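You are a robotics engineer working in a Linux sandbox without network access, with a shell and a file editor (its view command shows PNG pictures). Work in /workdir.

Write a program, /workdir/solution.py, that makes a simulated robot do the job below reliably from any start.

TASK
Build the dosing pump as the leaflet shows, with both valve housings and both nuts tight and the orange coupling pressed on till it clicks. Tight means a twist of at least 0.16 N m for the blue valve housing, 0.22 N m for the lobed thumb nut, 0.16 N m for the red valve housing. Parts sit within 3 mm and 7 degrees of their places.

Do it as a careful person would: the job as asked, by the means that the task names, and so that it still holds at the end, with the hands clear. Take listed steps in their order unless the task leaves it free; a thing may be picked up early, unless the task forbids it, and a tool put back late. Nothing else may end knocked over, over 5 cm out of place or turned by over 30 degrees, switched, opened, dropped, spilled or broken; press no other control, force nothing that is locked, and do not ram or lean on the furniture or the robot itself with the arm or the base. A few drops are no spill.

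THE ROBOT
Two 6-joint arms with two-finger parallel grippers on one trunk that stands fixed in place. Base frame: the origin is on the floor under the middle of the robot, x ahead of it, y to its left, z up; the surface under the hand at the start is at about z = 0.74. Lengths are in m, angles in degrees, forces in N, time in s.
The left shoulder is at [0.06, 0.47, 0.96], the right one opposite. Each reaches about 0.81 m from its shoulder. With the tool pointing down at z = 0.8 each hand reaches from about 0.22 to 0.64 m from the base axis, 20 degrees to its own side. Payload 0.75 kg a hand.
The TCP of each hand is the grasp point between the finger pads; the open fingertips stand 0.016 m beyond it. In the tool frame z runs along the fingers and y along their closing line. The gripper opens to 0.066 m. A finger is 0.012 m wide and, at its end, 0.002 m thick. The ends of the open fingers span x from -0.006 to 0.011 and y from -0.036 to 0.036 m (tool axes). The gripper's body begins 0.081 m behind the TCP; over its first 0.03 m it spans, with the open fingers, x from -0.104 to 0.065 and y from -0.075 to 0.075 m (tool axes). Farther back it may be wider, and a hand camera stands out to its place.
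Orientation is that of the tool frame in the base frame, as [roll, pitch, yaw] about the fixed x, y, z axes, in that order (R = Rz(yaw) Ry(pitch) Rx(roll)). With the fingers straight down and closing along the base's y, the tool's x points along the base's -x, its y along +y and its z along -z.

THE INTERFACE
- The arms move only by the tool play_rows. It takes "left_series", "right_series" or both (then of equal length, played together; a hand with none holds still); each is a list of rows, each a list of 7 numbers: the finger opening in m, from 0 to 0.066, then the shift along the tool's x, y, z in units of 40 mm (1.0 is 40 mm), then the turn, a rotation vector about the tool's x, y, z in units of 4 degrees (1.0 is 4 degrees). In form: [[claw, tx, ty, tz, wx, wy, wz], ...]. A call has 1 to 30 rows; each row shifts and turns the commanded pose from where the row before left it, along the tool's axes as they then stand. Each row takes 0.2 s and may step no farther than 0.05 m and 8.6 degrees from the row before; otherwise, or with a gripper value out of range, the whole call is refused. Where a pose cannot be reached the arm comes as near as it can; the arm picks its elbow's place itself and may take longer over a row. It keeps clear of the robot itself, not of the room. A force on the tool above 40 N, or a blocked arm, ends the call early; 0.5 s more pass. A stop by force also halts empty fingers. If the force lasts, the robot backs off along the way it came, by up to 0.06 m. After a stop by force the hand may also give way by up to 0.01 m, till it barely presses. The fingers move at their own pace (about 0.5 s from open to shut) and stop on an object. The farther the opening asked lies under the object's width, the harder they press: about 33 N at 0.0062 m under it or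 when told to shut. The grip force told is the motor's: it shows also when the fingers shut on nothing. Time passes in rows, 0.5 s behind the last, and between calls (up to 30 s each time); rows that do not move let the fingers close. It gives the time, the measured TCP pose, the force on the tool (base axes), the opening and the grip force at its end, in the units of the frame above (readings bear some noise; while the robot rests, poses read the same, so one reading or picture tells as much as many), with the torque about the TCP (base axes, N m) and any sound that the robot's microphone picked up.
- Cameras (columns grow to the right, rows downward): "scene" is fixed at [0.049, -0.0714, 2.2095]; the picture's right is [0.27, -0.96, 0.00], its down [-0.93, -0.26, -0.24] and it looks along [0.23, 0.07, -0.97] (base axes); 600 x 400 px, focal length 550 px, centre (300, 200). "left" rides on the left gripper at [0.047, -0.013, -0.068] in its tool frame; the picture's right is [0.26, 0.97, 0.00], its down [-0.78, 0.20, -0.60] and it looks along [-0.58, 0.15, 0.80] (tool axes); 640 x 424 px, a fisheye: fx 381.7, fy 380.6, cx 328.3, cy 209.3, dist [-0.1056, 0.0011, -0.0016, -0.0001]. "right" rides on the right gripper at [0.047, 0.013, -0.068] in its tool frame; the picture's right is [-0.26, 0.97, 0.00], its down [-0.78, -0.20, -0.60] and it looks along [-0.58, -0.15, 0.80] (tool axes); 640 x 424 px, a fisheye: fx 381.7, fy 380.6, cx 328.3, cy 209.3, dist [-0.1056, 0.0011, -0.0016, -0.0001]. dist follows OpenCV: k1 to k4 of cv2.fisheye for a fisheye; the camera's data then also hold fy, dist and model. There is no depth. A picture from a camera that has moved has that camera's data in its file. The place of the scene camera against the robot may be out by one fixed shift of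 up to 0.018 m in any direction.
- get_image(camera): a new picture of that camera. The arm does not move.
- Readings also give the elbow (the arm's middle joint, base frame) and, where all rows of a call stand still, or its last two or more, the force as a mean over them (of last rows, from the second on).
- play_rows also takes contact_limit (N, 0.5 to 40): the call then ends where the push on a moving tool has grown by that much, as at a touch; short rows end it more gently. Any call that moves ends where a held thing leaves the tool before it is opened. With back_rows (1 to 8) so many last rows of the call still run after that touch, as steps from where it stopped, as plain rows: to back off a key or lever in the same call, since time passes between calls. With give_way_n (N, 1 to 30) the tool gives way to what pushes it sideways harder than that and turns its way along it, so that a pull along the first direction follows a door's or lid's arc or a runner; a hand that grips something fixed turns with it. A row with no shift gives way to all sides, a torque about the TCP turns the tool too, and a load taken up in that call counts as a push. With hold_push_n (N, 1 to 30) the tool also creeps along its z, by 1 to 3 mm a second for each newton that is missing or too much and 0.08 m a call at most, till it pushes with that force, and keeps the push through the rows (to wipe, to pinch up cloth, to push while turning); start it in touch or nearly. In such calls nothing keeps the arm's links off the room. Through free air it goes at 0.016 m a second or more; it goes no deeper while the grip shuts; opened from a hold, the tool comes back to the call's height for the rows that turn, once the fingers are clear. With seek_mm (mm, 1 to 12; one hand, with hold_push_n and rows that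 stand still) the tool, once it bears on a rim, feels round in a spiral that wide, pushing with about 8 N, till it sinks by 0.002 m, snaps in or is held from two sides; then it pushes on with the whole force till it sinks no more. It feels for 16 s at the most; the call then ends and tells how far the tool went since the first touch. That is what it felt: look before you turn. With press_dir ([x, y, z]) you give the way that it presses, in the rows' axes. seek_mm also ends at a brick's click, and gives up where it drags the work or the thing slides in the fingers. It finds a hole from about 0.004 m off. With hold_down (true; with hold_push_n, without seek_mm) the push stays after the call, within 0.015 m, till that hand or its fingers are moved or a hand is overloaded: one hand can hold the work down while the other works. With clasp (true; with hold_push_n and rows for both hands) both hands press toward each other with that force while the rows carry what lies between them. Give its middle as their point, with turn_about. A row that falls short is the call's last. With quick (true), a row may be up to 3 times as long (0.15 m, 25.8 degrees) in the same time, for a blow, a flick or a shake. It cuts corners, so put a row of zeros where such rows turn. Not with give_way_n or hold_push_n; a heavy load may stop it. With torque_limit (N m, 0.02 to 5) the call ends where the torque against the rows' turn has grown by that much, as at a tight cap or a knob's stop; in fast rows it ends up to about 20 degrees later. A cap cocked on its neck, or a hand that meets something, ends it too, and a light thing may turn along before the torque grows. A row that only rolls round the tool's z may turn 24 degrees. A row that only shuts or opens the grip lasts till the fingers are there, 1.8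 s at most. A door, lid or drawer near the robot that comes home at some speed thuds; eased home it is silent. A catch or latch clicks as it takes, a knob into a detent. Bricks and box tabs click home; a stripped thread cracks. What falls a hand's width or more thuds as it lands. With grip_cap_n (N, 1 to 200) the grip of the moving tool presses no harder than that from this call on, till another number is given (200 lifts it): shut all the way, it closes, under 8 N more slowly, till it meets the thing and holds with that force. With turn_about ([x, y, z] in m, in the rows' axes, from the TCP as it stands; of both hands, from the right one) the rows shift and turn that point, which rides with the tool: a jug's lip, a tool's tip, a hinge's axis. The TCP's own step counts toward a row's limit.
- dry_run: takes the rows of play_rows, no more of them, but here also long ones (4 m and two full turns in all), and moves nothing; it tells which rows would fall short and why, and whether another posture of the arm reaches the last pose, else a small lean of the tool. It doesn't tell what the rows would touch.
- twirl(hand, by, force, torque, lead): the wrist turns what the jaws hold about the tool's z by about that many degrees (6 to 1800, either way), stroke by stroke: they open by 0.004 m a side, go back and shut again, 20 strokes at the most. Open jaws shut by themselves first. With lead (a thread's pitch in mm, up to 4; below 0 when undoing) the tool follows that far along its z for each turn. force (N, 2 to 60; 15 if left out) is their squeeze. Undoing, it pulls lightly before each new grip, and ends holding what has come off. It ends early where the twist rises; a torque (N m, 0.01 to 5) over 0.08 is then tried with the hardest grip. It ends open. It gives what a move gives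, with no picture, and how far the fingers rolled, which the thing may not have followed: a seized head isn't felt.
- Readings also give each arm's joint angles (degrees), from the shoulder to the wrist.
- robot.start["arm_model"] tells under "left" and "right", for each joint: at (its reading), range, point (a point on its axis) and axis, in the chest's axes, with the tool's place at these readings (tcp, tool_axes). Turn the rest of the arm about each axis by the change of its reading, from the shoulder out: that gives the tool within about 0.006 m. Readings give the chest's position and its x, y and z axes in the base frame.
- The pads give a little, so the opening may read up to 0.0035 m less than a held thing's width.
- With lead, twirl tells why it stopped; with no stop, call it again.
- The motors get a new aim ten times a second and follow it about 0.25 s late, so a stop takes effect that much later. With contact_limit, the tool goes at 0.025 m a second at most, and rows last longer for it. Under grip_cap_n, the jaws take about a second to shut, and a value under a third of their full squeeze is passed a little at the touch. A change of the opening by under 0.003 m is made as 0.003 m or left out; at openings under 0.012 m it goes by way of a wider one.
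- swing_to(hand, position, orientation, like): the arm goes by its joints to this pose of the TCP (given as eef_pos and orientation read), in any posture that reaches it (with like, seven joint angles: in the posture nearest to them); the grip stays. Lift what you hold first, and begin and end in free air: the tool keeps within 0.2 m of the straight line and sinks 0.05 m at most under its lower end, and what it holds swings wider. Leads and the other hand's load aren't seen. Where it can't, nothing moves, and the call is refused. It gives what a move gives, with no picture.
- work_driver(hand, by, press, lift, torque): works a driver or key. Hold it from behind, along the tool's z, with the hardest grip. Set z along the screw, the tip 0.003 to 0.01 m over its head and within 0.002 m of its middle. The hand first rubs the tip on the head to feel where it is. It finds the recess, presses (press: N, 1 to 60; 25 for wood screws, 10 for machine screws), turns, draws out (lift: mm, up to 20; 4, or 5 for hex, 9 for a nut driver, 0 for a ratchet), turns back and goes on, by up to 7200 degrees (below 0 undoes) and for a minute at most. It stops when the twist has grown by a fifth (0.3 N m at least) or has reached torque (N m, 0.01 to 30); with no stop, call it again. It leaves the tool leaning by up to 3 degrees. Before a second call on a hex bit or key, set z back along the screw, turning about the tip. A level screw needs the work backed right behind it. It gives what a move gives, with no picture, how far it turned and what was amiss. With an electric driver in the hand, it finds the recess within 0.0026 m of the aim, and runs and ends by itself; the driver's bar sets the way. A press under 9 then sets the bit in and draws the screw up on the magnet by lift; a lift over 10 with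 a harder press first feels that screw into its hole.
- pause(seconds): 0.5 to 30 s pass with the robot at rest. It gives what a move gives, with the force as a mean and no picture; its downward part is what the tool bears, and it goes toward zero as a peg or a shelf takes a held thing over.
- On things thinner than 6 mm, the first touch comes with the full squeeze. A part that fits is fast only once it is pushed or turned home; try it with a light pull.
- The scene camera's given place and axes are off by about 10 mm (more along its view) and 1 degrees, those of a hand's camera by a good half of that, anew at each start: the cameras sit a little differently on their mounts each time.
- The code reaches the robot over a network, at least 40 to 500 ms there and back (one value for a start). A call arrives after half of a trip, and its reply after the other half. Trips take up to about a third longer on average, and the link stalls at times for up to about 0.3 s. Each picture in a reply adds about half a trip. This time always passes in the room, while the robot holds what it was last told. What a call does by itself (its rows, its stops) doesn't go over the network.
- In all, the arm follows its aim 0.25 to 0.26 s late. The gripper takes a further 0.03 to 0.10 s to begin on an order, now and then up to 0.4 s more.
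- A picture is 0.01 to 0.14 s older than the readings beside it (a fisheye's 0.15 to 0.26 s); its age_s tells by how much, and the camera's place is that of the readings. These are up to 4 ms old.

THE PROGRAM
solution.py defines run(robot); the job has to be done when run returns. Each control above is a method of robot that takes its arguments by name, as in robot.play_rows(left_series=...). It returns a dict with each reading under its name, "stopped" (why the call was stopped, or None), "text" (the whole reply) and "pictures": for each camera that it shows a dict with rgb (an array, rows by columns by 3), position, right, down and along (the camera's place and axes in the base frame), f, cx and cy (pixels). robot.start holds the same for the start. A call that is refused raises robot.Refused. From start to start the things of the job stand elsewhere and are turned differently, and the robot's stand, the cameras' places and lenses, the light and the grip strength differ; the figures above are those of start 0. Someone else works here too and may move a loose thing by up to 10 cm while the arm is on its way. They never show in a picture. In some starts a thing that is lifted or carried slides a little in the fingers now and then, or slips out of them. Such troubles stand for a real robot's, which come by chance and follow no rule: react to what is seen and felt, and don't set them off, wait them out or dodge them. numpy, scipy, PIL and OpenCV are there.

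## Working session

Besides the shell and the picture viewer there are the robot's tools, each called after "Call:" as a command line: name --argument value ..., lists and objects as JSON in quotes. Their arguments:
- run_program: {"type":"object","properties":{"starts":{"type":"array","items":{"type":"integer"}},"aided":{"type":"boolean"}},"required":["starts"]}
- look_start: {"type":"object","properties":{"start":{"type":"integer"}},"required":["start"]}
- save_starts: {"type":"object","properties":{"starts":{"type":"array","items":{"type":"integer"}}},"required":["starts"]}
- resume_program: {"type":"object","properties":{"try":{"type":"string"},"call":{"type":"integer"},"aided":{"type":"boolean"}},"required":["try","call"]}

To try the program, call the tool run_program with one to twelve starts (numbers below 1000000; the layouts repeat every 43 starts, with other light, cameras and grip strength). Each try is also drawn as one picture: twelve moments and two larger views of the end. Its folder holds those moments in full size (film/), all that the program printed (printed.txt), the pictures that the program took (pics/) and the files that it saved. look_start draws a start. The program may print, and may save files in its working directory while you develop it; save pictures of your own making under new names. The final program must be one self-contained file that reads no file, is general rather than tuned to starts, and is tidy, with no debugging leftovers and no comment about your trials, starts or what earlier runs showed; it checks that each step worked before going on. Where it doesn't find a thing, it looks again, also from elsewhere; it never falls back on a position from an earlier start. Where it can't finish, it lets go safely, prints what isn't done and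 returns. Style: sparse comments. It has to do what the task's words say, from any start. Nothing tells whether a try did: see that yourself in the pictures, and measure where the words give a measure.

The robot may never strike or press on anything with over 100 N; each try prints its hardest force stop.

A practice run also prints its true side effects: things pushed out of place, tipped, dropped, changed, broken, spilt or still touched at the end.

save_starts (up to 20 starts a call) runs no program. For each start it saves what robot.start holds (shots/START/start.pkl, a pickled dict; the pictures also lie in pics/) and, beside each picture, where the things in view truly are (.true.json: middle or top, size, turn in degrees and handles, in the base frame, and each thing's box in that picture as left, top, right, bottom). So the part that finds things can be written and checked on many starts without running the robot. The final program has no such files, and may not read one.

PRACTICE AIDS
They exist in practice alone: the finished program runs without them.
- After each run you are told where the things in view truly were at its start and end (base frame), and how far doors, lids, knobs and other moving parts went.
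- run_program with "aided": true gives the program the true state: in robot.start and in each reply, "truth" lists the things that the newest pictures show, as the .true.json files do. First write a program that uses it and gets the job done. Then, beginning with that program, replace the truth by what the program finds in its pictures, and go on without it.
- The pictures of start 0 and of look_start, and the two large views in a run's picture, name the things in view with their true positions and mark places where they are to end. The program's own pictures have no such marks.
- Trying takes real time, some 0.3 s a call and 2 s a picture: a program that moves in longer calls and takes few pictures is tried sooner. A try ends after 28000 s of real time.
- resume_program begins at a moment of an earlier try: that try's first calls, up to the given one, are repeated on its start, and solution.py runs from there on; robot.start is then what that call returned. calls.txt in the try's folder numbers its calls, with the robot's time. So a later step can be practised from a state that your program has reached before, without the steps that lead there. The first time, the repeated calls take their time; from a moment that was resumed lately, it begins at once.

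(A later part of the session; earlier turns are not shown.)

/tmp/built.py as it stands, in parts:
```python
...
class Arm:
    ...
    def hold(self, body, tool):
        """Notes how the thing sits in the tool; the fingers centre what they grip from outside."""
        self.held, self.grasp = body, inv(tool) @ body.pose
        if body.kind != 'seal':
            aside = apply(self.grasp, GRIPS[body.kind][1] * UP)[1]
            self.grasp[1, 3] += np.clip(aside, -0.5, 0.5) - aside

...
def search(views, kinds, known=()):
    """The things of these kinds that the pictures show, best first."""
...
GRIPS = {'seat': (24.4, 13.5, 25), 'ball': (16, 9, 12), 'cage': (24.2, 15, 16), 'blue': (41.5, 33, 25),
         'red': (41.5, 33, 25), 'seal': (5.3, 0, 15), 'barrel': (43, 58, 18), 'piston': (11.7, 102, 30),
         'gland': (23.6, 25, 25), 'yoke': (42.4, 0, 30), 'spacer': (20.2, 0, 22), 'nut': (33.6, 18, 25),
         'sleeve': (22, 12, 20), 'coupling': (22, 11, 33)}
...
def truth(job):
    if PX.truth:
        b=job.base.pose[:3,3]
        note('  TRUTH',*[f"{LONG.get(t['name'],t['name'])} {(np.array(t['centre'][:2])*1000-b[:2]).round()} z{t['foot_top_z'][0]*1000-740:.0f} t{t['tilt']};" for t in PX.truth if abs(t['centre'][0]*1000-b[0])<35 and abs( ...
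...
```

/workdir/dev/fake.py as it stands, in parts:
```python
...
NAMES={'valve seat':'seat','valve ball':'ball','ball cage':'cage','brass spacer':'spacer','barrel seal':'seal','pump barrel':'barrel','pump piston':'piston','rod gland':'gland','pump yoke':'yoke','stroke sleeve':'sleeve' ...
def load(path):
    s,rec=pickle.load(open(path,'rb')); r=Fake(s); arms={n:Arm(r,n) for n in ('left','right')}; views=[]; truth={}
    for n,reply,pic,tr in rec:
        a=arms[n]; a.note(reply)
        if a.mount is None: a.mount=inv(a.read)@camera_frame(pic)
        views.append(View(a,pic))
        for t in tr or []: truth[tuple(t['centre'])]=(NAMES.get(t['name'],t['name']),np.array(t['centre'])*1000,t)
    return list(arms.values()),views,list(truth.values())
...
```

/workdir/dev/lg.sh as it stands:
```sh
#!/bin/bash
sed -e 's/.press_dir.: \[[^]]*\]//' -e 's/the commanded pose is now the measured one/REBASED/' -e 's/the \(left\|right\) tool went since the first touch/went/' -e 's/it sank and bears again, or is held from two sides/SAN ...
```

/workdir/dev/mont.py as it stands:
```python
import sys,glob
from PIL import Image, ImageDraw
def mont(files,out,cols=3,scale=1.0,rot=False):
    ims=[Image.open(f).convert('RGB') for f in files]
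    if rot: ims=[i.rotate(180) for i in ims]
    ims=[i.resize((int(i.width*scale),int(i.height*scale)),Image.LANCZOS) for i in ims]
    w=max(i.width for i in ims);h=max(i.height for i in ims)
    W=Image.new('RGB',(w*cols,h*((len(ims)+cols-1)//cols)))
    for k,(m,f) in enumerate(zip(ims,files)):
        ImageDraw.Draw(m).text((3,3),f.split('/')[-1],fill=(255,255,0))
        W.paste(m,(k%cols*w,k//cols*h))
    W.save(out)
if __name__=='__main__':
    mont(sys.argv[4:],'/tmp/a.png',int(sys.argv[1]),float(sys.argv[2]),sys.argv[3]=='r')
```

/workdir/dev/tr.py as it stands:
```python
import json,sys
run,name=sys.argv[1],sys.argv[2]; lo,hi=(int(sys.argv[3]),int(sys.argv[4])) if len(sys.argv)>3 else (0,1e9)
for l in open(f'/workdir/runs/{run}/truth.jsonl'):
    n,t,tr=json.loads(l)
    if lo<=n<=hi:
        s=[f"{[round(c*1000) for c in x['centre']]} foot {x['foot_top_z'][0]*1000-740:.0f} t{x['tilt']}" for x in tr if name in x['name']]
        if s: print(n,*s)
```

```bash
cd /workdir; dev/lg.sh 034_start4 200 | awk '$1>=975 && $1<=1064' ; ls runs/034_start4/o_10[0-6]* runs/034_start4/o_08[2-9]*
```

```text
 976   approach 6 [ 0.5 -1.2 -0.1 -0.1  0.1 -0.2]
 978   shut 32.7 22.5 support 0.36 [-0.8  1.9] [ 1.   0.5 11.4]
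 980   hold 32.7 n 111 support 0.92 -> 0.92 [-0.   0.3  0.1] [-0.  -0.1  0. ] est lean 0.3 foot [ 486.7 -304.7  763. ]
 983   hold 32.7 n 111 support 0.15 -> 0.79 [1.  0.4 5.1] [-0.  -0.8  0. ] est lean 0.1 foot [485.7 -51.3 896.8]
 983   base support 0.69 n 394 [-1.1 -1.6 -1.4] z 0.5 yaw -0.9
 986   approach True 4 off [-0.4  0.1  4.8] tilt [-0.4  0.6  0.1] F [9.9 8.2 1.1] t 1283.4
 987   press off [-0.4  0.3  0.3] tilt [-0.4  0.   0.3] F [8.1 4.  5.4] t 1285.0
 988   hold 32.7 n 111 support 0.80 -> 0.80 [0.5 0.4 0.7] [ 0.  0. -0.] est lean 0.3 foot [479.8 -50.7 886.1]
 989   stroke 105 [-11.1 -13.5   4.8] [ 0.15 -0.1   0.07] 32.7
 994   base support 0.72 n 567 [1.2 1.1 0.1] z 0.7 yaw -0.5
 994   gauge nut support 0.23 [-0.   0.4 -2.6] z 143.3 own 0.85
 994   strokes right 14.999999999999998 109.92871131831679 130.0
 997   base support 0.72 n 463 [-1.7 -0.3 -0.3] z 0.3 yaw -0.3
1001   approach 5 [-0.4  0.1  0.1  0.1 -0.1 -0.3]
1003   stroke 130 [-10.6 -13.    5.5] [-0.03  0.04  0.11] 32.7
1007   base support 0.74 n 466 [-0.7 -0.9 -0.4] z -0.1 yaw 0.1
1009   approach 3 [-0.2  0.8  5.1  0.3 -0.3 -0.2]
1011   stroke 129 [-5.9 -8.7  4.1] [-0.1   0.02  0.07] 32.7
1015   base support 0.72 n 508 [-0.4  0.   0.3] z 0.2 yaw 0.1
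1019   approach 4 [-0.3  1.2  2.8  0.2 -0.5  0.2]
1021   stroke 129 [ -9. -12.   4.] [-0.01  0.08  0.07] 32.7
1025   base support 0.75 n 498 [-0.   0.3  0.4] z 0.6 yaw 0.3
1030   approach 5 [-0.1  0.2  4.1  0.1  0.1  0.4]
1032   stroke 130 [ -8.9 -10.8   0. ] [ 0.52 -0.12  0.08] 32.7
1036   base support 0.74 n 464 [ 0.2 -0.1 -0.2] z 0.4 yaw 0.3
1038   approach 3 [ 1.   1.2  4.8  0.2 -0.2 -0.3]
1040   stroke 130 [ -9.9 -11.1   0.9] [ 0.43 -0.09  0.05] 32.4
1044   base support 0.74 n 496 [ 0.1  0.2 -0. ] z 0.4 yaw 0.1
1044   approach 1 [-0.7  0.   2.   0.   0.5  0.1]
1046   stroke 130 [-3.9 -5.4 -0.5] [ 0.47 -0.12  0.04] 32.4
1050   base support 0.71 n 498 [ 0.  -0.2 -0. ] z 0.3 yaw 0.3
1050   approach 1 [ 1.1 -0.5  2.6 -0.3  0.6  0. ]
1052   stroke 130 [-3.4 -4.2 -0.4] [0.37 0.03 0.04] 32.7
1056   base support 0.75 n 494 [-0.4  0.2  0.2] z 0.6 yaw 0.2
1060   approach 3 [  1.6   1.6 -10.1  -0.5   0.6   0.2]
1061 TROUBLE the nut has come off
1064 MOVE nut right cost 5.1 [-60.  22.   0.] at [ 332. -223.  752.] to [478. -52. 887.]
runs/034_start4/o_0821_shut.jpg
runs/034_start4/o_0827_slid.jpg
runs/034_start4/o_0830_aside.jpg
runs/034_start4/o_0852_shut.jpg
runs/034_start4/o_0861_aside.jpg
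runs/034_start4/o_0886_shut.jpg
runs/034_start4/o_0896_aside.jpg
runs/034_start4/o_0899_yoke.jpg
runs/034_start4/o_1007_tw.jpg
runs/034_start4/o_1015_tw.jpg
runs/034_start4/o_1025_tw.jpg
runs/034_start4/o_1036_tw.jpg
runs/034_start4/o_1044_tw.jpg
runs/034_start4/o_1050_tw.jpg
runs/034_start4/o_1056_tw.jpg
```

```bash
cd /workdir; grep -h "gauge" runs/034*/log.txt | awk '{k=$3; s=$5; for(i=1;i<=NF;i++){if($i=="z")z=$(i+1); if($i=="own")o=$(i+1)}; a[k]=a[k]" "s"/"z"/"o} END{for(k in a)print k":"a[k]}'; grep -h "base support" runs/034*/log.txt | awk '{print substr($4,1,3)}' | sort | uniq -c
```

```text
spacer: 0.77/128.2/0.59 0.80/128.3/0.59 0.81/129.7/0.48 0.73/127.8/0.71
yoke: 0.84/119.2/0.95 0.90/119.0/0.99
gland: 0.65/104.2/0.93 0.56/102.9/0.90
barrel: 0.71/36.6/0.99 0.71/35.8/1.00
nut: 0.52/146.4/0.84 0.46/141.7/0.87 0.36/148.2/0.82 0.48/139.9/0.87 0.76/140.5/0.81 0.24/143.7/0.83 0.23/143.3/0.85
ball: 0.90/47.2/0.85 0.70/47.8/0.88 0.71/49.3/0.88 0.88/49.9/0.83 0.23/54.3/0.99 0.80/49.0/0.86 0.74/47.7/0.90 0.87/48.7/0.83 0.73/49.9/0.83 0.81/48.8/0.83 0.88/48.8/0.86 0.83/49.0/0.82
red: 0.76/35.4/0.84 0.75/30.1/0.75 0.74/36.3/0.78 0.70/30.3/0.73
piston: 0.78/40.9/0.87 0.68/42.4/0.44
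seat: 0.70/33.5/0.95 0.51/32.0/0.94 0.55/31.5/0.95 0.59/35.0/0.95 0.65/31.7/0.95 0.64/31.0/0.94 0.63/34.1/0.96 0.68/31.6/0.95 0.64/33.5/0.95 0.60/30.9/0.95 0.61/36.1/0.99 0.60/32.1/0.96 0.61/31.5/0.95 0.61/34.4/0.96 0.60/33.6/0.96 0.48/31.7/0.96 0.56/34.7/0.97
coupling: 0.47/168.9/0.75
seal: 0.46/33.5/0.47 0.26/32.8/0.35
cage: 0.78/51.2/0.95 0.58/50.0/0.86 0.78/50.9/0.94 0.85/51.1/0.90 0.83/52.8/0.94 0.76/51.6/0.94 0.63/49.7/0.82 0.81/52.3/0.94 0.78/51.7/0.87
sleeve: 0.78/138.2/0.68
blue: 0.67/40.9/0.98 0.73/30.0/0.98 0.75/34.9/0.97 0.76/30.9/0.98 0.76/34.5/0.98 0.78/30.0/0.98 0.53/35.5/1.00 0.74/31.1/0.98
      4 0.0
      1 0.1
      1 0.2
      1 0.3
      3 0.4
     24 0.5
     99 0.6
    101 0.7
     14 0.8
```

```bash
cd /workdir; for s in 3 9; do dev/lg.sh 034_start$s 170 | grep -B7 -A3 "no longer\|thud" | grep -v "base support\|approach [0-9]" | head -40; echo; done; python3 dev/tr.py 034_start9 "valve ball" 115 160;  python3 dev/tr.py 034_start3 "valve ball" 115 260 | tail -22
```

```text
 164   hold 23.1 n 174 support 0.83 -> 0.83 [-0. -0.  0.] [-0. -0.  0.] est lean 0.4 foot [479.6 -98.6 773.7]
 169   gauge seat support 0.60 [ 0.6 -0.7 -2.1] z 30.9 own 0.95
 169   TRUTH seat [   2. -106.] z33 t0; seat [ 2. 98.] z33 t0;
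 169 CHECKPOINT seat t 326.8 clock 09:26:34 cpu 51
 169 MOVE ball left cost 3.5 [-36.  15.   0.] at [573. 112. 748.] to [478. 107. 791.]
 174   look ball support 0.18 patch 0.48 [ 0.5 -0.2]
 174 TROUBLE the ball is no longer there
 174 MOVE ball left cost 3.9 [-60.  15.   0.] at [532. 323. 748.] to [478. 107. 791.]
 177   look ball support 0.21 patch 0.09 [0.9 0.8]
 177 TROUBLE the ball is no longer there
 180   found ball 1 [530. 319. 748.] score 0.51 False
 183   found ball 2 [529. 322. 748.] score 0.52 False
 183 MOVE ball left cost 3.9 [-60.  15.   0.] at [528. 323. 748.] to [478. 107. 791.]
--
 262   approach False 9 off [-0.5  0.5  5. ] tilt [-3.9 -4.7  0.5] F [-3.6  3.4  0.3] t 442.3
 269   approach False 8 off [0.2 0.5 1. ] tilt [-3.2 -4.4  0.3] F [ 0.6 -1.   0.9] t 449.2
 274   gauge ball support 0.73 [0.1 0.4 1.8] z 49.9 own 0.83
 283   found ball 3 [573. 107. 748.] score 0.56 False
 283 RELAY ball left cost 10.2 [-36.  15.   0.] at [574. 106. 748.] to [286.  44. 740.]
 286   look ball support 0.18 patch -0.03 [-0.6  0. ]
 286 TROUBLE the ball is no longer there

 122   look ball support 0.32 patch 0.52 [-1.3 -1.1]
 129   shut 14.7 9.9 support 0.90 [ 0.9 -0.6] [ 2.6 -0.5 10.8]
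 132   hold 14.7 n 37 support 0.95 -> 0.95 [-0.  -0.2 -0.1] [ 0. -0.  0.] est lean 0.4 foot [381.2  54.3 765.7]
 132 TROUBLE the ball sits badly in the fingers
 136   hold 14.7 n 37 support 0.89 -> 0.89 [ 0.  -0.  -0.1] [ 0. -0.  0.] est lean 1.5 foot [241.6  22.4 771.6]
 142   touch off [ 0.7 -0.2  0.5] tilt [-0.   0.1 -0.1] F [-1.4 -4.4  1.9] t 214.0
 144     >> {} heard: thud
 146 MOVE ball right cost 4.3 [156.  15.   0.] at [239.  20. 748.] to [ 475. -303.  793.]
 149   look ball support 0.20 patch -0.02 [2.3 0. ]
 149 TROUBLE the ball is no longer there
 149 RELAY ball left cost 11.3 [-36.  22.   0.] at [562.  52. 748.] to [302. -28. 740.]
 154   look ball support 0.16 patch 0.46 [-0.3  0.9]
 154 TROUBLE the ball is no longer there
 157   found ball 1 [564.  54. 748.] score 0.49 False
 160   found ball 2 [564.  54. 748.] score 0.48 False
 160 RELAY ball left cost 11.3 [-36.  22.   0.] at [564.  56. 748.] to [302. -28. 740.]

115 [567, 53, 748] foot 0 t0 [385, 54, 748] foot 0 t0
119 [567, 53, 748] foot 0 t0 [385, 54, 748] foot 0 t0
122 [567, 53, 748] foot 0 t0 [385, 54, 748] foot 0 t0
129 [567, 53, 748] foot 0 t0 [385, 55, 748] foot -1 t4
132 [567, 53, 748] foot 0 t0 [385, 53, 773] foot 25 t4
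136 [567, 53, 748] foot 0 t0 [247, 22, 779] foot 30 t5
149 [567, 53, 748] foot 0 t0 [188, 17, 54] foot -699 t75
154 [567, 53, 748] foot 0 t0 [188, 17, 54] foot -699 t75
157 [567, 53, 748] foot 0 t0 [188, 17, 54] foot -699 t75
160 [567, 53, 748] foot 0 t0 [188, 17, 54] foot -699 t75
146 [530, 316, 748] foot 0 t0 [575, 111, 748] foot 0 t0
152 [530, 316, 748] foot 0 t0 [575, 111, 748] foot 0 t0
154 [530, 316, 748] foot 0 t0 [575, 111, 748] foot 0 t0
157 [530, 316, 748] foot 0 t0 [575, 111, 748] foot 0 t0
164 [530, 316, 748] foot 0 t0 [575, 111, 748] foot 0 t0
169 [530, 316, 748] foot 0 t0 [575, 111, 748] foot 0 t0
174 [530, 316, 748] foot 0 t0 [575, 111, 748] foot 0 t0
177 [530, 316, 748] foot 0 t0 [575, 111, 748] foot 0 t0
180 [530, 316, 748] foot 0 t0 [575, 111, 748] foot 0 t0
183 [530, 316, 748] foot 0 t0 [575, 111, 748] foot 0 t0
186 [530, 316, 748] foot 0 t0 [575, 111, 748] foot 0 t0
193 [531, 316, 748] foot -1 t4 [575, 111, 748] foot 0 t0
196 [530, 317, 773] foot 24 t6 [575, 111, 748] foot 0 t0
200 [426, 337, 774] foot 26 t3 [575, 111, 748] foot 0 t0
214 [425, 336, 748] foot -1 t9 [575, 111, 748] foot 0 t0
222 [425, 336, 748] foot -1 t8 [575, 111, 748] foot 0 t0
225 [425, 337, 773] foot 24 t8 [575, 111, 748] foot 0 t0
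229 [425, 337, 774] foot 24 t8 [575, 111, 748] foot 0 t0
242 [424, 337, 748] foot -1 t8 [575, 111, 748] foot 0 t0
248 [424, 337, 748] foot -1 t9 [575, 111, 748] foot 0 t0
251 [421, 339, 772] foot 23 t8 [575, 111, 748] foot 0 t0
254 [480, 105, 818] foot 68 t9 [575, 111, 748] foot 0 t0
```

```bash
cd /workdir/runs; dev=../dev; head -5 034_start3/log.txt | cut -c1-300; head -5 034_start4/log.txt | cut -c1-300;  python3 $dev/mont.py 3 1.0 n 034_start3/o_0174_gone.jpg 034_start3/o_0177_gone.jpg 034_start3/o_0286_gone.jpg 034_start9/o_0154_gone.jpg 034_start4/o_0830_aside.jpg 034_start4/o_0861_aside.jpg
```

```text
   0 START clock 09:20:49
  40 survey 19 [('barrel', np.float64(0.43)), ('ball', np.float64(0.41))]
  78 survey 19 [('piston', np.float64(0.47)), ('ball', np.float64(0.47)), ('seal', np.float64(0.43))]
 116 survey 20 [('ball', np.float64(0.48)), ('piston', np.float64(0.48))]
 116   TRUTH
   0 START clock 09:20:50
  40 survey 19 [('piston', np.float64(0.44))]
  78 survey 20 [('barrel', np.float64(0.45)), ('piston', np.float64(0.43))]
  78   TRUTH
  78 CHECKPOINT survey t 138.4 clock 09:23:44 cpu 28
```

View /tmp/a.png

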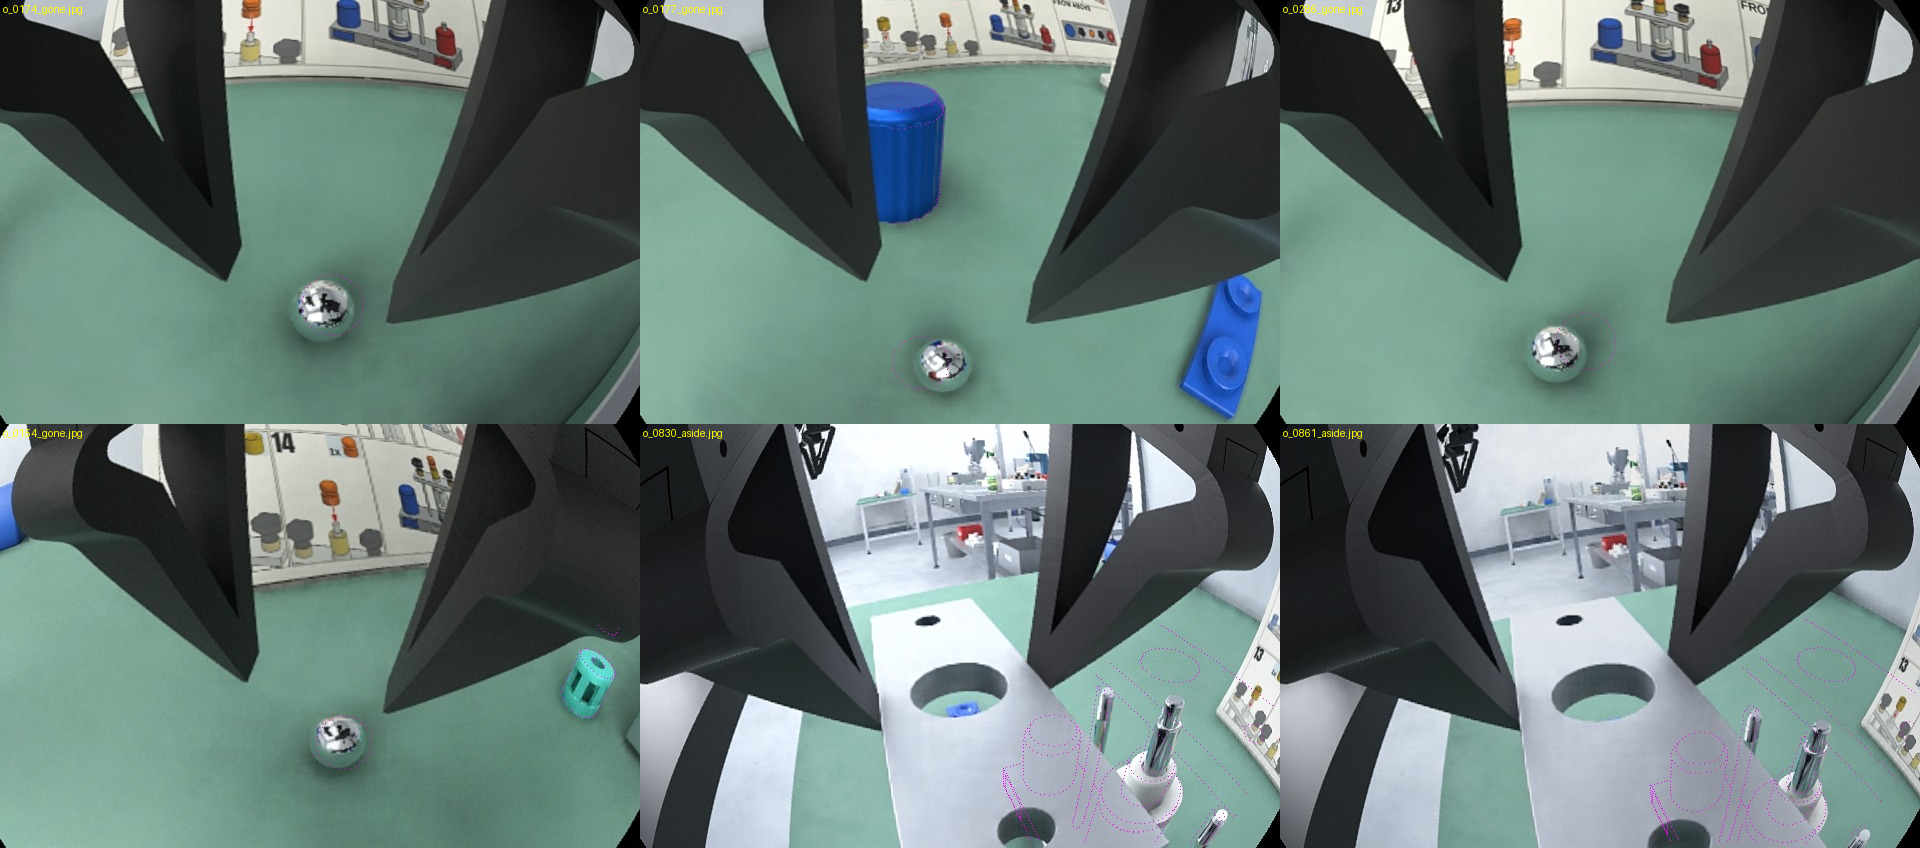

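```bash
cd /workdir; head -c 900 runs/034_start12/truth.jsonl; echo; cat > dev/jumps.py <<'E'
import json,sys,numpy as np,glob,re
# things that changed place on the table between two pictures while on the table both times
for run in sys.argv[1:]:
    last={}; out=[]
    for l in open(f'/workdir/runs/{run}/truth.jsonl'):
        n,t,tr=json.loads(l)
        for x in tr:
            c=np.array(x['centre'])*1000; f=x['foot_top_z'][0]*1000-740; k=x.get('id',x['name'])
            L=last.setdefault(x['name'],[])
            if L and min(np.linalg.norm(c-p) for p,_,_ in L)<6: 
                i=int(np.argmin([np.linalg.norm(c-p) for p,_,_ in L])); L[i]=(c,f,n); continue
            if n>45 and abs(f)<3 and not any(ff>8 and n-nn<25 for _,ff,nn in L): out.append(f"{n}:{x['name']} {c.round()} t{x['tilt']}")
            L.append((c,f,n))
    print(run,*out,sep=' | ')
E
python3 dev/jumps.py 034_start{1..12}; grep -h "hold " runs/034*/log.txt | awk '$7!=$9' | cut -c1-130 | head -40
```

```text
[4, 8.4, [{"name": "valve seat", "centre": [0.585, 0.198, 0.75], "size": [0.024, 0.024, 0.02], "yaw": 71.0, "tilt": 0, "foot_top_z": [0.74, 0.76]}, {"name": "valve ball", "centre": [0.331, -0.01, 0.748], "size": [0.016, 0.016, 0.016], "yaw": 57.0, "tilt": 0, "foot_top_z": [0.74, 0.756]}, {"name": "ball cage", "centre": [0.311, 0.194, 0.751], "size": [0.024, 0.024, 0.023], "yaw": -74.0, "tilt": 0, "foot_top_z": [0.74, 0.763]}, {"name": "brass spacer", "centre": [0.624, -0.377, 0.745], "size": [0.02, 0.02, 0.011], "yaw": -126.0, "tilt": 0, "foot_top_z": [0.74, 0.751]}, {"name": "valve seat", "centre": [0.333, 0.148, 0.75], "size": [0.024, 0.024, 0.02], "yaw": -17.0, "tilt": 0, "foot_top_z": [0.74, 0.76]}, {"name": "ball cage", "centre": [0.234, -0.021, 0.751], "size": [0.024, 0.024, 0.023], "yaw":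 -180.0, "tilt": 0, "foot_top_z": [0.74, 0.763]}, {"name": "brass spacer", "centre": [0.556, -
034_start1 | 125:lobed thumb nut [ 596. -174.  752.] t0
034_start2
034_start3
034_start4
034_start5
034_start6
034_start7
034_start8
034_start9
034_start10
034_start11 | 95:red valve housing [269. 454. 761.] t90 | 135:lobed thumb nut [ 441. -238.  752.] t0
034_start12 | 471:red valve housing [254.  61. 774.] t0 | 471:lobed thumb nut [ 315. -521.  752.] t0
 220   hold 14.7 n 35 support 0.46 -> 0.76 [ 1.4  0.1 -1.2] [-0.  13.  -0.1] est lean 12.6 foot [521.4 114.  812.7]
 319   hold 23.4 n 135 support 0.41 -> 0.84 [ 1.9  0.5 -0.1] [-0.1  6.5 -0. ] est lean 5.3 foot [526.8 -94.5 790. ]
  53   hold 23.0 n 97 support 0.47 -> 0.63 [0.2 0.5 0.2] [ 0.   0.7 -0. ] est lean 1.1 foot [335.7  24.5 761.5]
 163   hold 14.7 n 31 support 0.61 -> 0.77 [ 1.1 -0.3 -0.9] [ 0.  11.5  0.2] est lean 11.3 foot [ 428.  -204.8  810.5]
 283   hold 23.4 n 148 support 0.37 -> 0.90 [ 1.6  0.  -0.3] [-0.  5.  0.] est lean 4.5 foot [432.8  -2.1 790.2]
 656   hold 42.0 n 290 support 0.57 -> 0.74 [ 1.9  0.2 -1.6] [-0.1  2.4  0.1] est lean 1.9 foot [ 430.6 -103.2  776.7]
 688   hold 10.9 n 323 support 0.70 -> 0.85 [ 2.7  0.1 -0.4] [-0.   1.5  0. ] est lean 1.9 foot [ 433.1 -102.9  782.8]
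 788   hold 18.7 n 106 support 0.51 -> 0.80 [ 0.6  0.1 -0.3] [ 0.   4.4 -0. ] est lean 5.2 foot [431.7 -56.1 870.5]
 815   hold 19.1 n 110 support 0.38 -> 0.86 [ 0.6 -0.  -1. ] [-0.   8.5 -0. ] est lean 7.6 foot [ 430.6 -152.6  867.3]
1288   hold 20.8 n 129 support 0.50 -> 0.83 [ 0.7  0.2 -0.2] [-0.   3.6 -0. ] est lean 3.6 foot [ 431.5 -103.7  907.9]
 145   hold 14.8 n 36 support 0.54 -> 0.67 [ 1.1  0.3 -1.2] [ 0.  11.3  0. ] est lean 11.5 foot [381.3  55.9 811.9]
 206   hold 14.8 n 38 support 0.59 -> 0.72 [ 1.1 -0.3 -0.8] [-0.   9.5 -0.1] est lean 9.3 foot [ 383.  -154.4  813.9]
 196   hold 14.7 n 32 support 0.65 -> 0.77 [-0.9  0.1 -0.5] [-0.  -6.7 -0. ] est lean 6.3 foot [527.1 320.8 765.1]
 254   hold 14.7 n 49 support 0.59 -> 0.80 [-1.8  0.3  0.5] [ -0.  -10.5  -0.1] est lean 10.3 foot [479.8 106.9 809.4]
 280   hold 14.7 n 32 support 0.77 -> 0.97 [-1.3  0.8  0.8] [-0.  -8.3  0. ] est lean 8.4 foot [280.2 158.5 766.9]
 284   hold 14.7 n 32 support 0.70 -> 0.90 [0.5 0.7 0.2] [-0.   6.1 -0. ] est lean 5.9 foot [253.7 101.6 766. ]
 308   hold 14.7 n 30 support 0.47 -> 0.76 [-2.   0.6  0.6] [ -0.1 -11.8  -0.2] est lean 11.0 foot [ 482.8 -102.3  807. ]
 389   hold 22.3 n 111 support 0.54 -> 0.67 [0.4 0.6 0.4] [ 0.1  2.7 -0. ] est lean 2.0 foot [ 481.3 -103.3  788.3]
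 711   hold 4.8 n 163 support 0.35 -> 0.55 [ 0.1 -0.1  0.9] [-0.1 -2.9 -0. ] est lean 4.5 foot [483.4  -0.  796.4]
 738   hold 41.6 n 300 support 0.49 -> 0.90 [0.1 0.1 5.2] [ 0.1 -1.9 -0. ] est lean 0.3 foot [477.6   2.5 782.2]
 807   hold 22.5 n 303 support 0.34 -> 0.70 [ 2.5  1.1 -2.3] [-0.1  7.3 -0. ] est lean 3.4 foot [482.3   3.  843.4]
 827   hold 41.4 n 343 support 0.70 -> 0.90 [0.  1.  2.4] [ 0.  -0.4  0.3] est lean 0.7 foot [476.1   1.  917.9]
 937   hold 18.6 n 108 support 0.24 -> 0.62 [0.8 0.7 0.2] [ 0.   9.1 -0.1] est lean 8.4 foot [480.4 -50.6 865.8]
 963   hold 18.9 n 110 support 0.55 -> 0.80 [-0.   0.3 -0.5] [0. 3. 0.] est lean 2.5 foot [483.1  44.7 866.9]
 983   hold 32.7 n 111 support 0.15 -> 0.79 [1.  0.4 5.1] [-0.  -0.8  0. ] est lean 0.1 foot [485.7 -51.3 896.8]
1113   hold 30.8 n 97 support 0.12 -> 0.30 [ 0.7 -0.2  3.1] [-0.  -1.6 -0. ] est lean 2.7 foot [481.5 -66.  901.3]
1164   hold 33.4 n 92 support 0.34 -> 0.51 [-1.1  1.1 -3. ] [ 0.1  0.1 -0.1] est lean 0.5 foot [473.2 -42.6 918. ]
  65   hold 23.0 n 116 support 0.38 -> 0.52 [-0.5  0.   0.3] [-0. -2.  0.] est lean 1.8 foot [ 482.6 -152.   773.7]
 199   hold 14.7 n 40 support 0.53 -> 0.70 [ 1.  -0.3 -1. ] [ 0.1 11.1  0.3] est lean 9.9 foot [ 474.9 -298.9  812.2]
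```

```bash
cd /workdir; cat dev/fake.py | head -30; ls runs/034_start12/pics/*.png | wc -l; wc -l runs/034_start12/truth.jsonl; ls runs/034_start12/pics | sort -n | head -12; cat runs/034_start12/pics/004_*.json | head -c 700; grep -c get_image runs/034_start12/calls.txt; nproc; free -g | head -2; df -h /workdir | tail -1
```

```text
import sys,pickle,time; sys.path.insert(0,'/workdir/dev')
from sol import *
np.set_printoptions(precision=2,suppress=True,linewidth=200)
class Fake:
    def __init__(s,start): s.start=start
NAMES={'valve seat':'seat','valve ball':'ball','ball cage':'cage','brass spacer':'spacer','barrel seal':'seal','pump barrel':'barrel','pump piston':'piston','rod gland':'gland','pump yoke':'yoke','stroke sleeve':'sleeve','blue valve housing':'blue','red valve housing':'red','lobed thumb nut':'nut'}
def load(path):
    s,rec=pickle.load(open(path,'rb')); r=Fake(s); arms={n:Arm(r,n) for n in ('left','right')}; views=[]; truth={}
    for n,reply,pic,tr in rec:
        a=arms[n]; a.note(reply)
        if a.mount is None: a.mount=inv(a.read)@camera_frame(pic)
        views.append(View(a,pic))
        for t in tr or []: truth[tuple(t['centre'])]=(NAMES.get(t['name'],t['name']),np.array(t['centre'])*1000,t)
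    return list(arms.values()),views,list(truth.values())
def draw(view,bodies,up=1,box=None,hid=False):
    im=view.rgb.copy()
    if hid: im[view.hidden]=im[view.hidden]//2+np.uint8([60,0,60])
    o=np.zeros(2)
    if box is not None: im=im[box[1]:box[3],box[0]:box[2]]; o=np.array(box[:2])
    im=cv2.resize(im,None,fx=up,fy=up,interpolation=cv2.INTER_CUBIC)
    for b in bodies:
        P,_=b.shape.outline(apply(inv(b.pose),view.eye),3*view.scale(b.middle)); P=apply(b.pose,P); P=P[view.shows(P,[x for x in bodies if x is not b])]
        for u in (view.project(P)-o+0.5)*up-0.5: cv2.circle(im,tuple(np.int32(np.round(u))),1 if up>1 else 0,(255,0,255),-1)
    return im
def save(ims,cols,path='/tmp/a.png',flip=True,scale=1):
    h=max(i.shape[0] for i in ims); w=max(i.shape[1] for i in ims); W=np.zeros((h*((len(ims)+cols-1)//cols),w*cols,3),np.uint8)
    for k,i in enumerate(ims): W[k//cols*h:k//cols*h+i.shape[0],k%cols*w:k%cols*w+i.shape[1]]=i[::-1,::-1] if flip else i
    cv2.imwrite(path,cv2.resize(W,None,fx=scale,fy=scale,interpolation=cv2.INTER_AREA)[...,::-1])
202
199 runs/034_start12/truth.jsonl
000_left.json
000_left.png
000_right.json
000_right.png
000_scene.json
000_scene.png
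005_left.json
005_left.png
007_left.json
007_left.png
010_left.json
010_left.png
199
2
               total        used        free      shared  buff/cache   available
Mem:               3           0           3           0           0           3
/dev/vda        252G  3.1G   79G   4% /cat: 'runs/034_start12/pics/004_*.json': No such file or directory
```

```bash
cd /workdir; cat > dev/mkset.py <<'E'
# builds offline cases from batch 034
from fake import *
import json,glob,re
LONG={**NAMES,'rod coupling':'coupling','pump block':'base'}
def load_job(path):
    d=pickle.load(open(path,'rb')); return d
cases=[]
for s in range(1,13):
    run=f'/workdir/runs/034_start{s}'; d=load_job(run+'/ck_survey.pkl')
    pics=sorted([p for p in glob.glob(run+'/pics/*.png') if not p.split('/')[-1].startswith('000')],key=lambda p:int(p.split('/')[-1].split('_')[0]))
    tr=[json.loads(l) for l in open(run+'/truth.jsonl')]
    if len(pics)!=len(tr): print(s,len(pics),len(tr)); continue
    by={t[0]:(p,t[2]) for p,t in zip(pics,tr)}
    kind=None; hold=None; known={}
    for l in open(run+'/log.txt'):
        w=l.split(); n=int(w[0])
        if w[1] in('MOVE','RELAY'): kind=w[2]; at=np.array(re.search(r'at \[([^\]]*)\]',l).group(1).split(),float)
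        if w[1]=='hold': hold=(n,float(w[2]),np.array(re.search(r'foot \[([^\]]*)\]',l).group(1).split(),float))
        if n not in by: continue
        png,t=by[n]
        if w[1]=='look': cases.append(dict(type='look',s=s,n=n,png=png,kind=kind,at=at,truth=t,opening=min(GRIPS[kind][0]+20,66),sup=float(w[4])))
        if w[1]=='shut': cases.append(dict(type='shut',s=s,n=n,png=png,kind=kind,at=at,truth=t,opening=float(w[2])))
        if w[1]=='base':
            h=hold if hold and hold[0]==n else None
            cases.append(dict(type='base',s=s,n=n,png=png,kind=kind,held=h and h[2],truth=t,opening=h[1] if h else GRIPS[kind][0]+9,sup=float(w[3])))
pickle.dump(cases,open('/workdir/dev/cases034.pkl','wb')); print(len(cases),{k:sum(c['type']==k for c in cases) for k in('look','shut','base')})
print([t for t in cases[5]['truth'] if 'block' in t['name']], set(t['name'] for c in cases for t in c['truth']))
E
cd dev; python3 mkset.py; cat ../runs/034_start12/pics/005_left.json | head -c 600
```

```text
481 {'look': 123, 'shut': 110, 'base': 248}
[] {'rod gland', 'red valve housing', 'pump barrel', 'valve ball', 'pump piston', 'blue valve housing', 'pump yoke', 'brass spacer', 'barrel seal', 'valve seat', 'stroke sleeve', 'lobed thumb nut', 'ball cage'}
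{"position": [0.2244, 0.497, 1.0515], "right": [-0.5647, 0.8234, 0.0548], "down": [0.7592, 0.4924, 0.4256], "along": [0.3235, 0.2819, -0.9032], "f": 381.7, "cx": 328.3, "cy": 209.3, "fy": 380.6, "dist": [-0.1056, 0.0011, -0.0016, -0.0001], "model": "fisheye", "age_s": 0.191}
```

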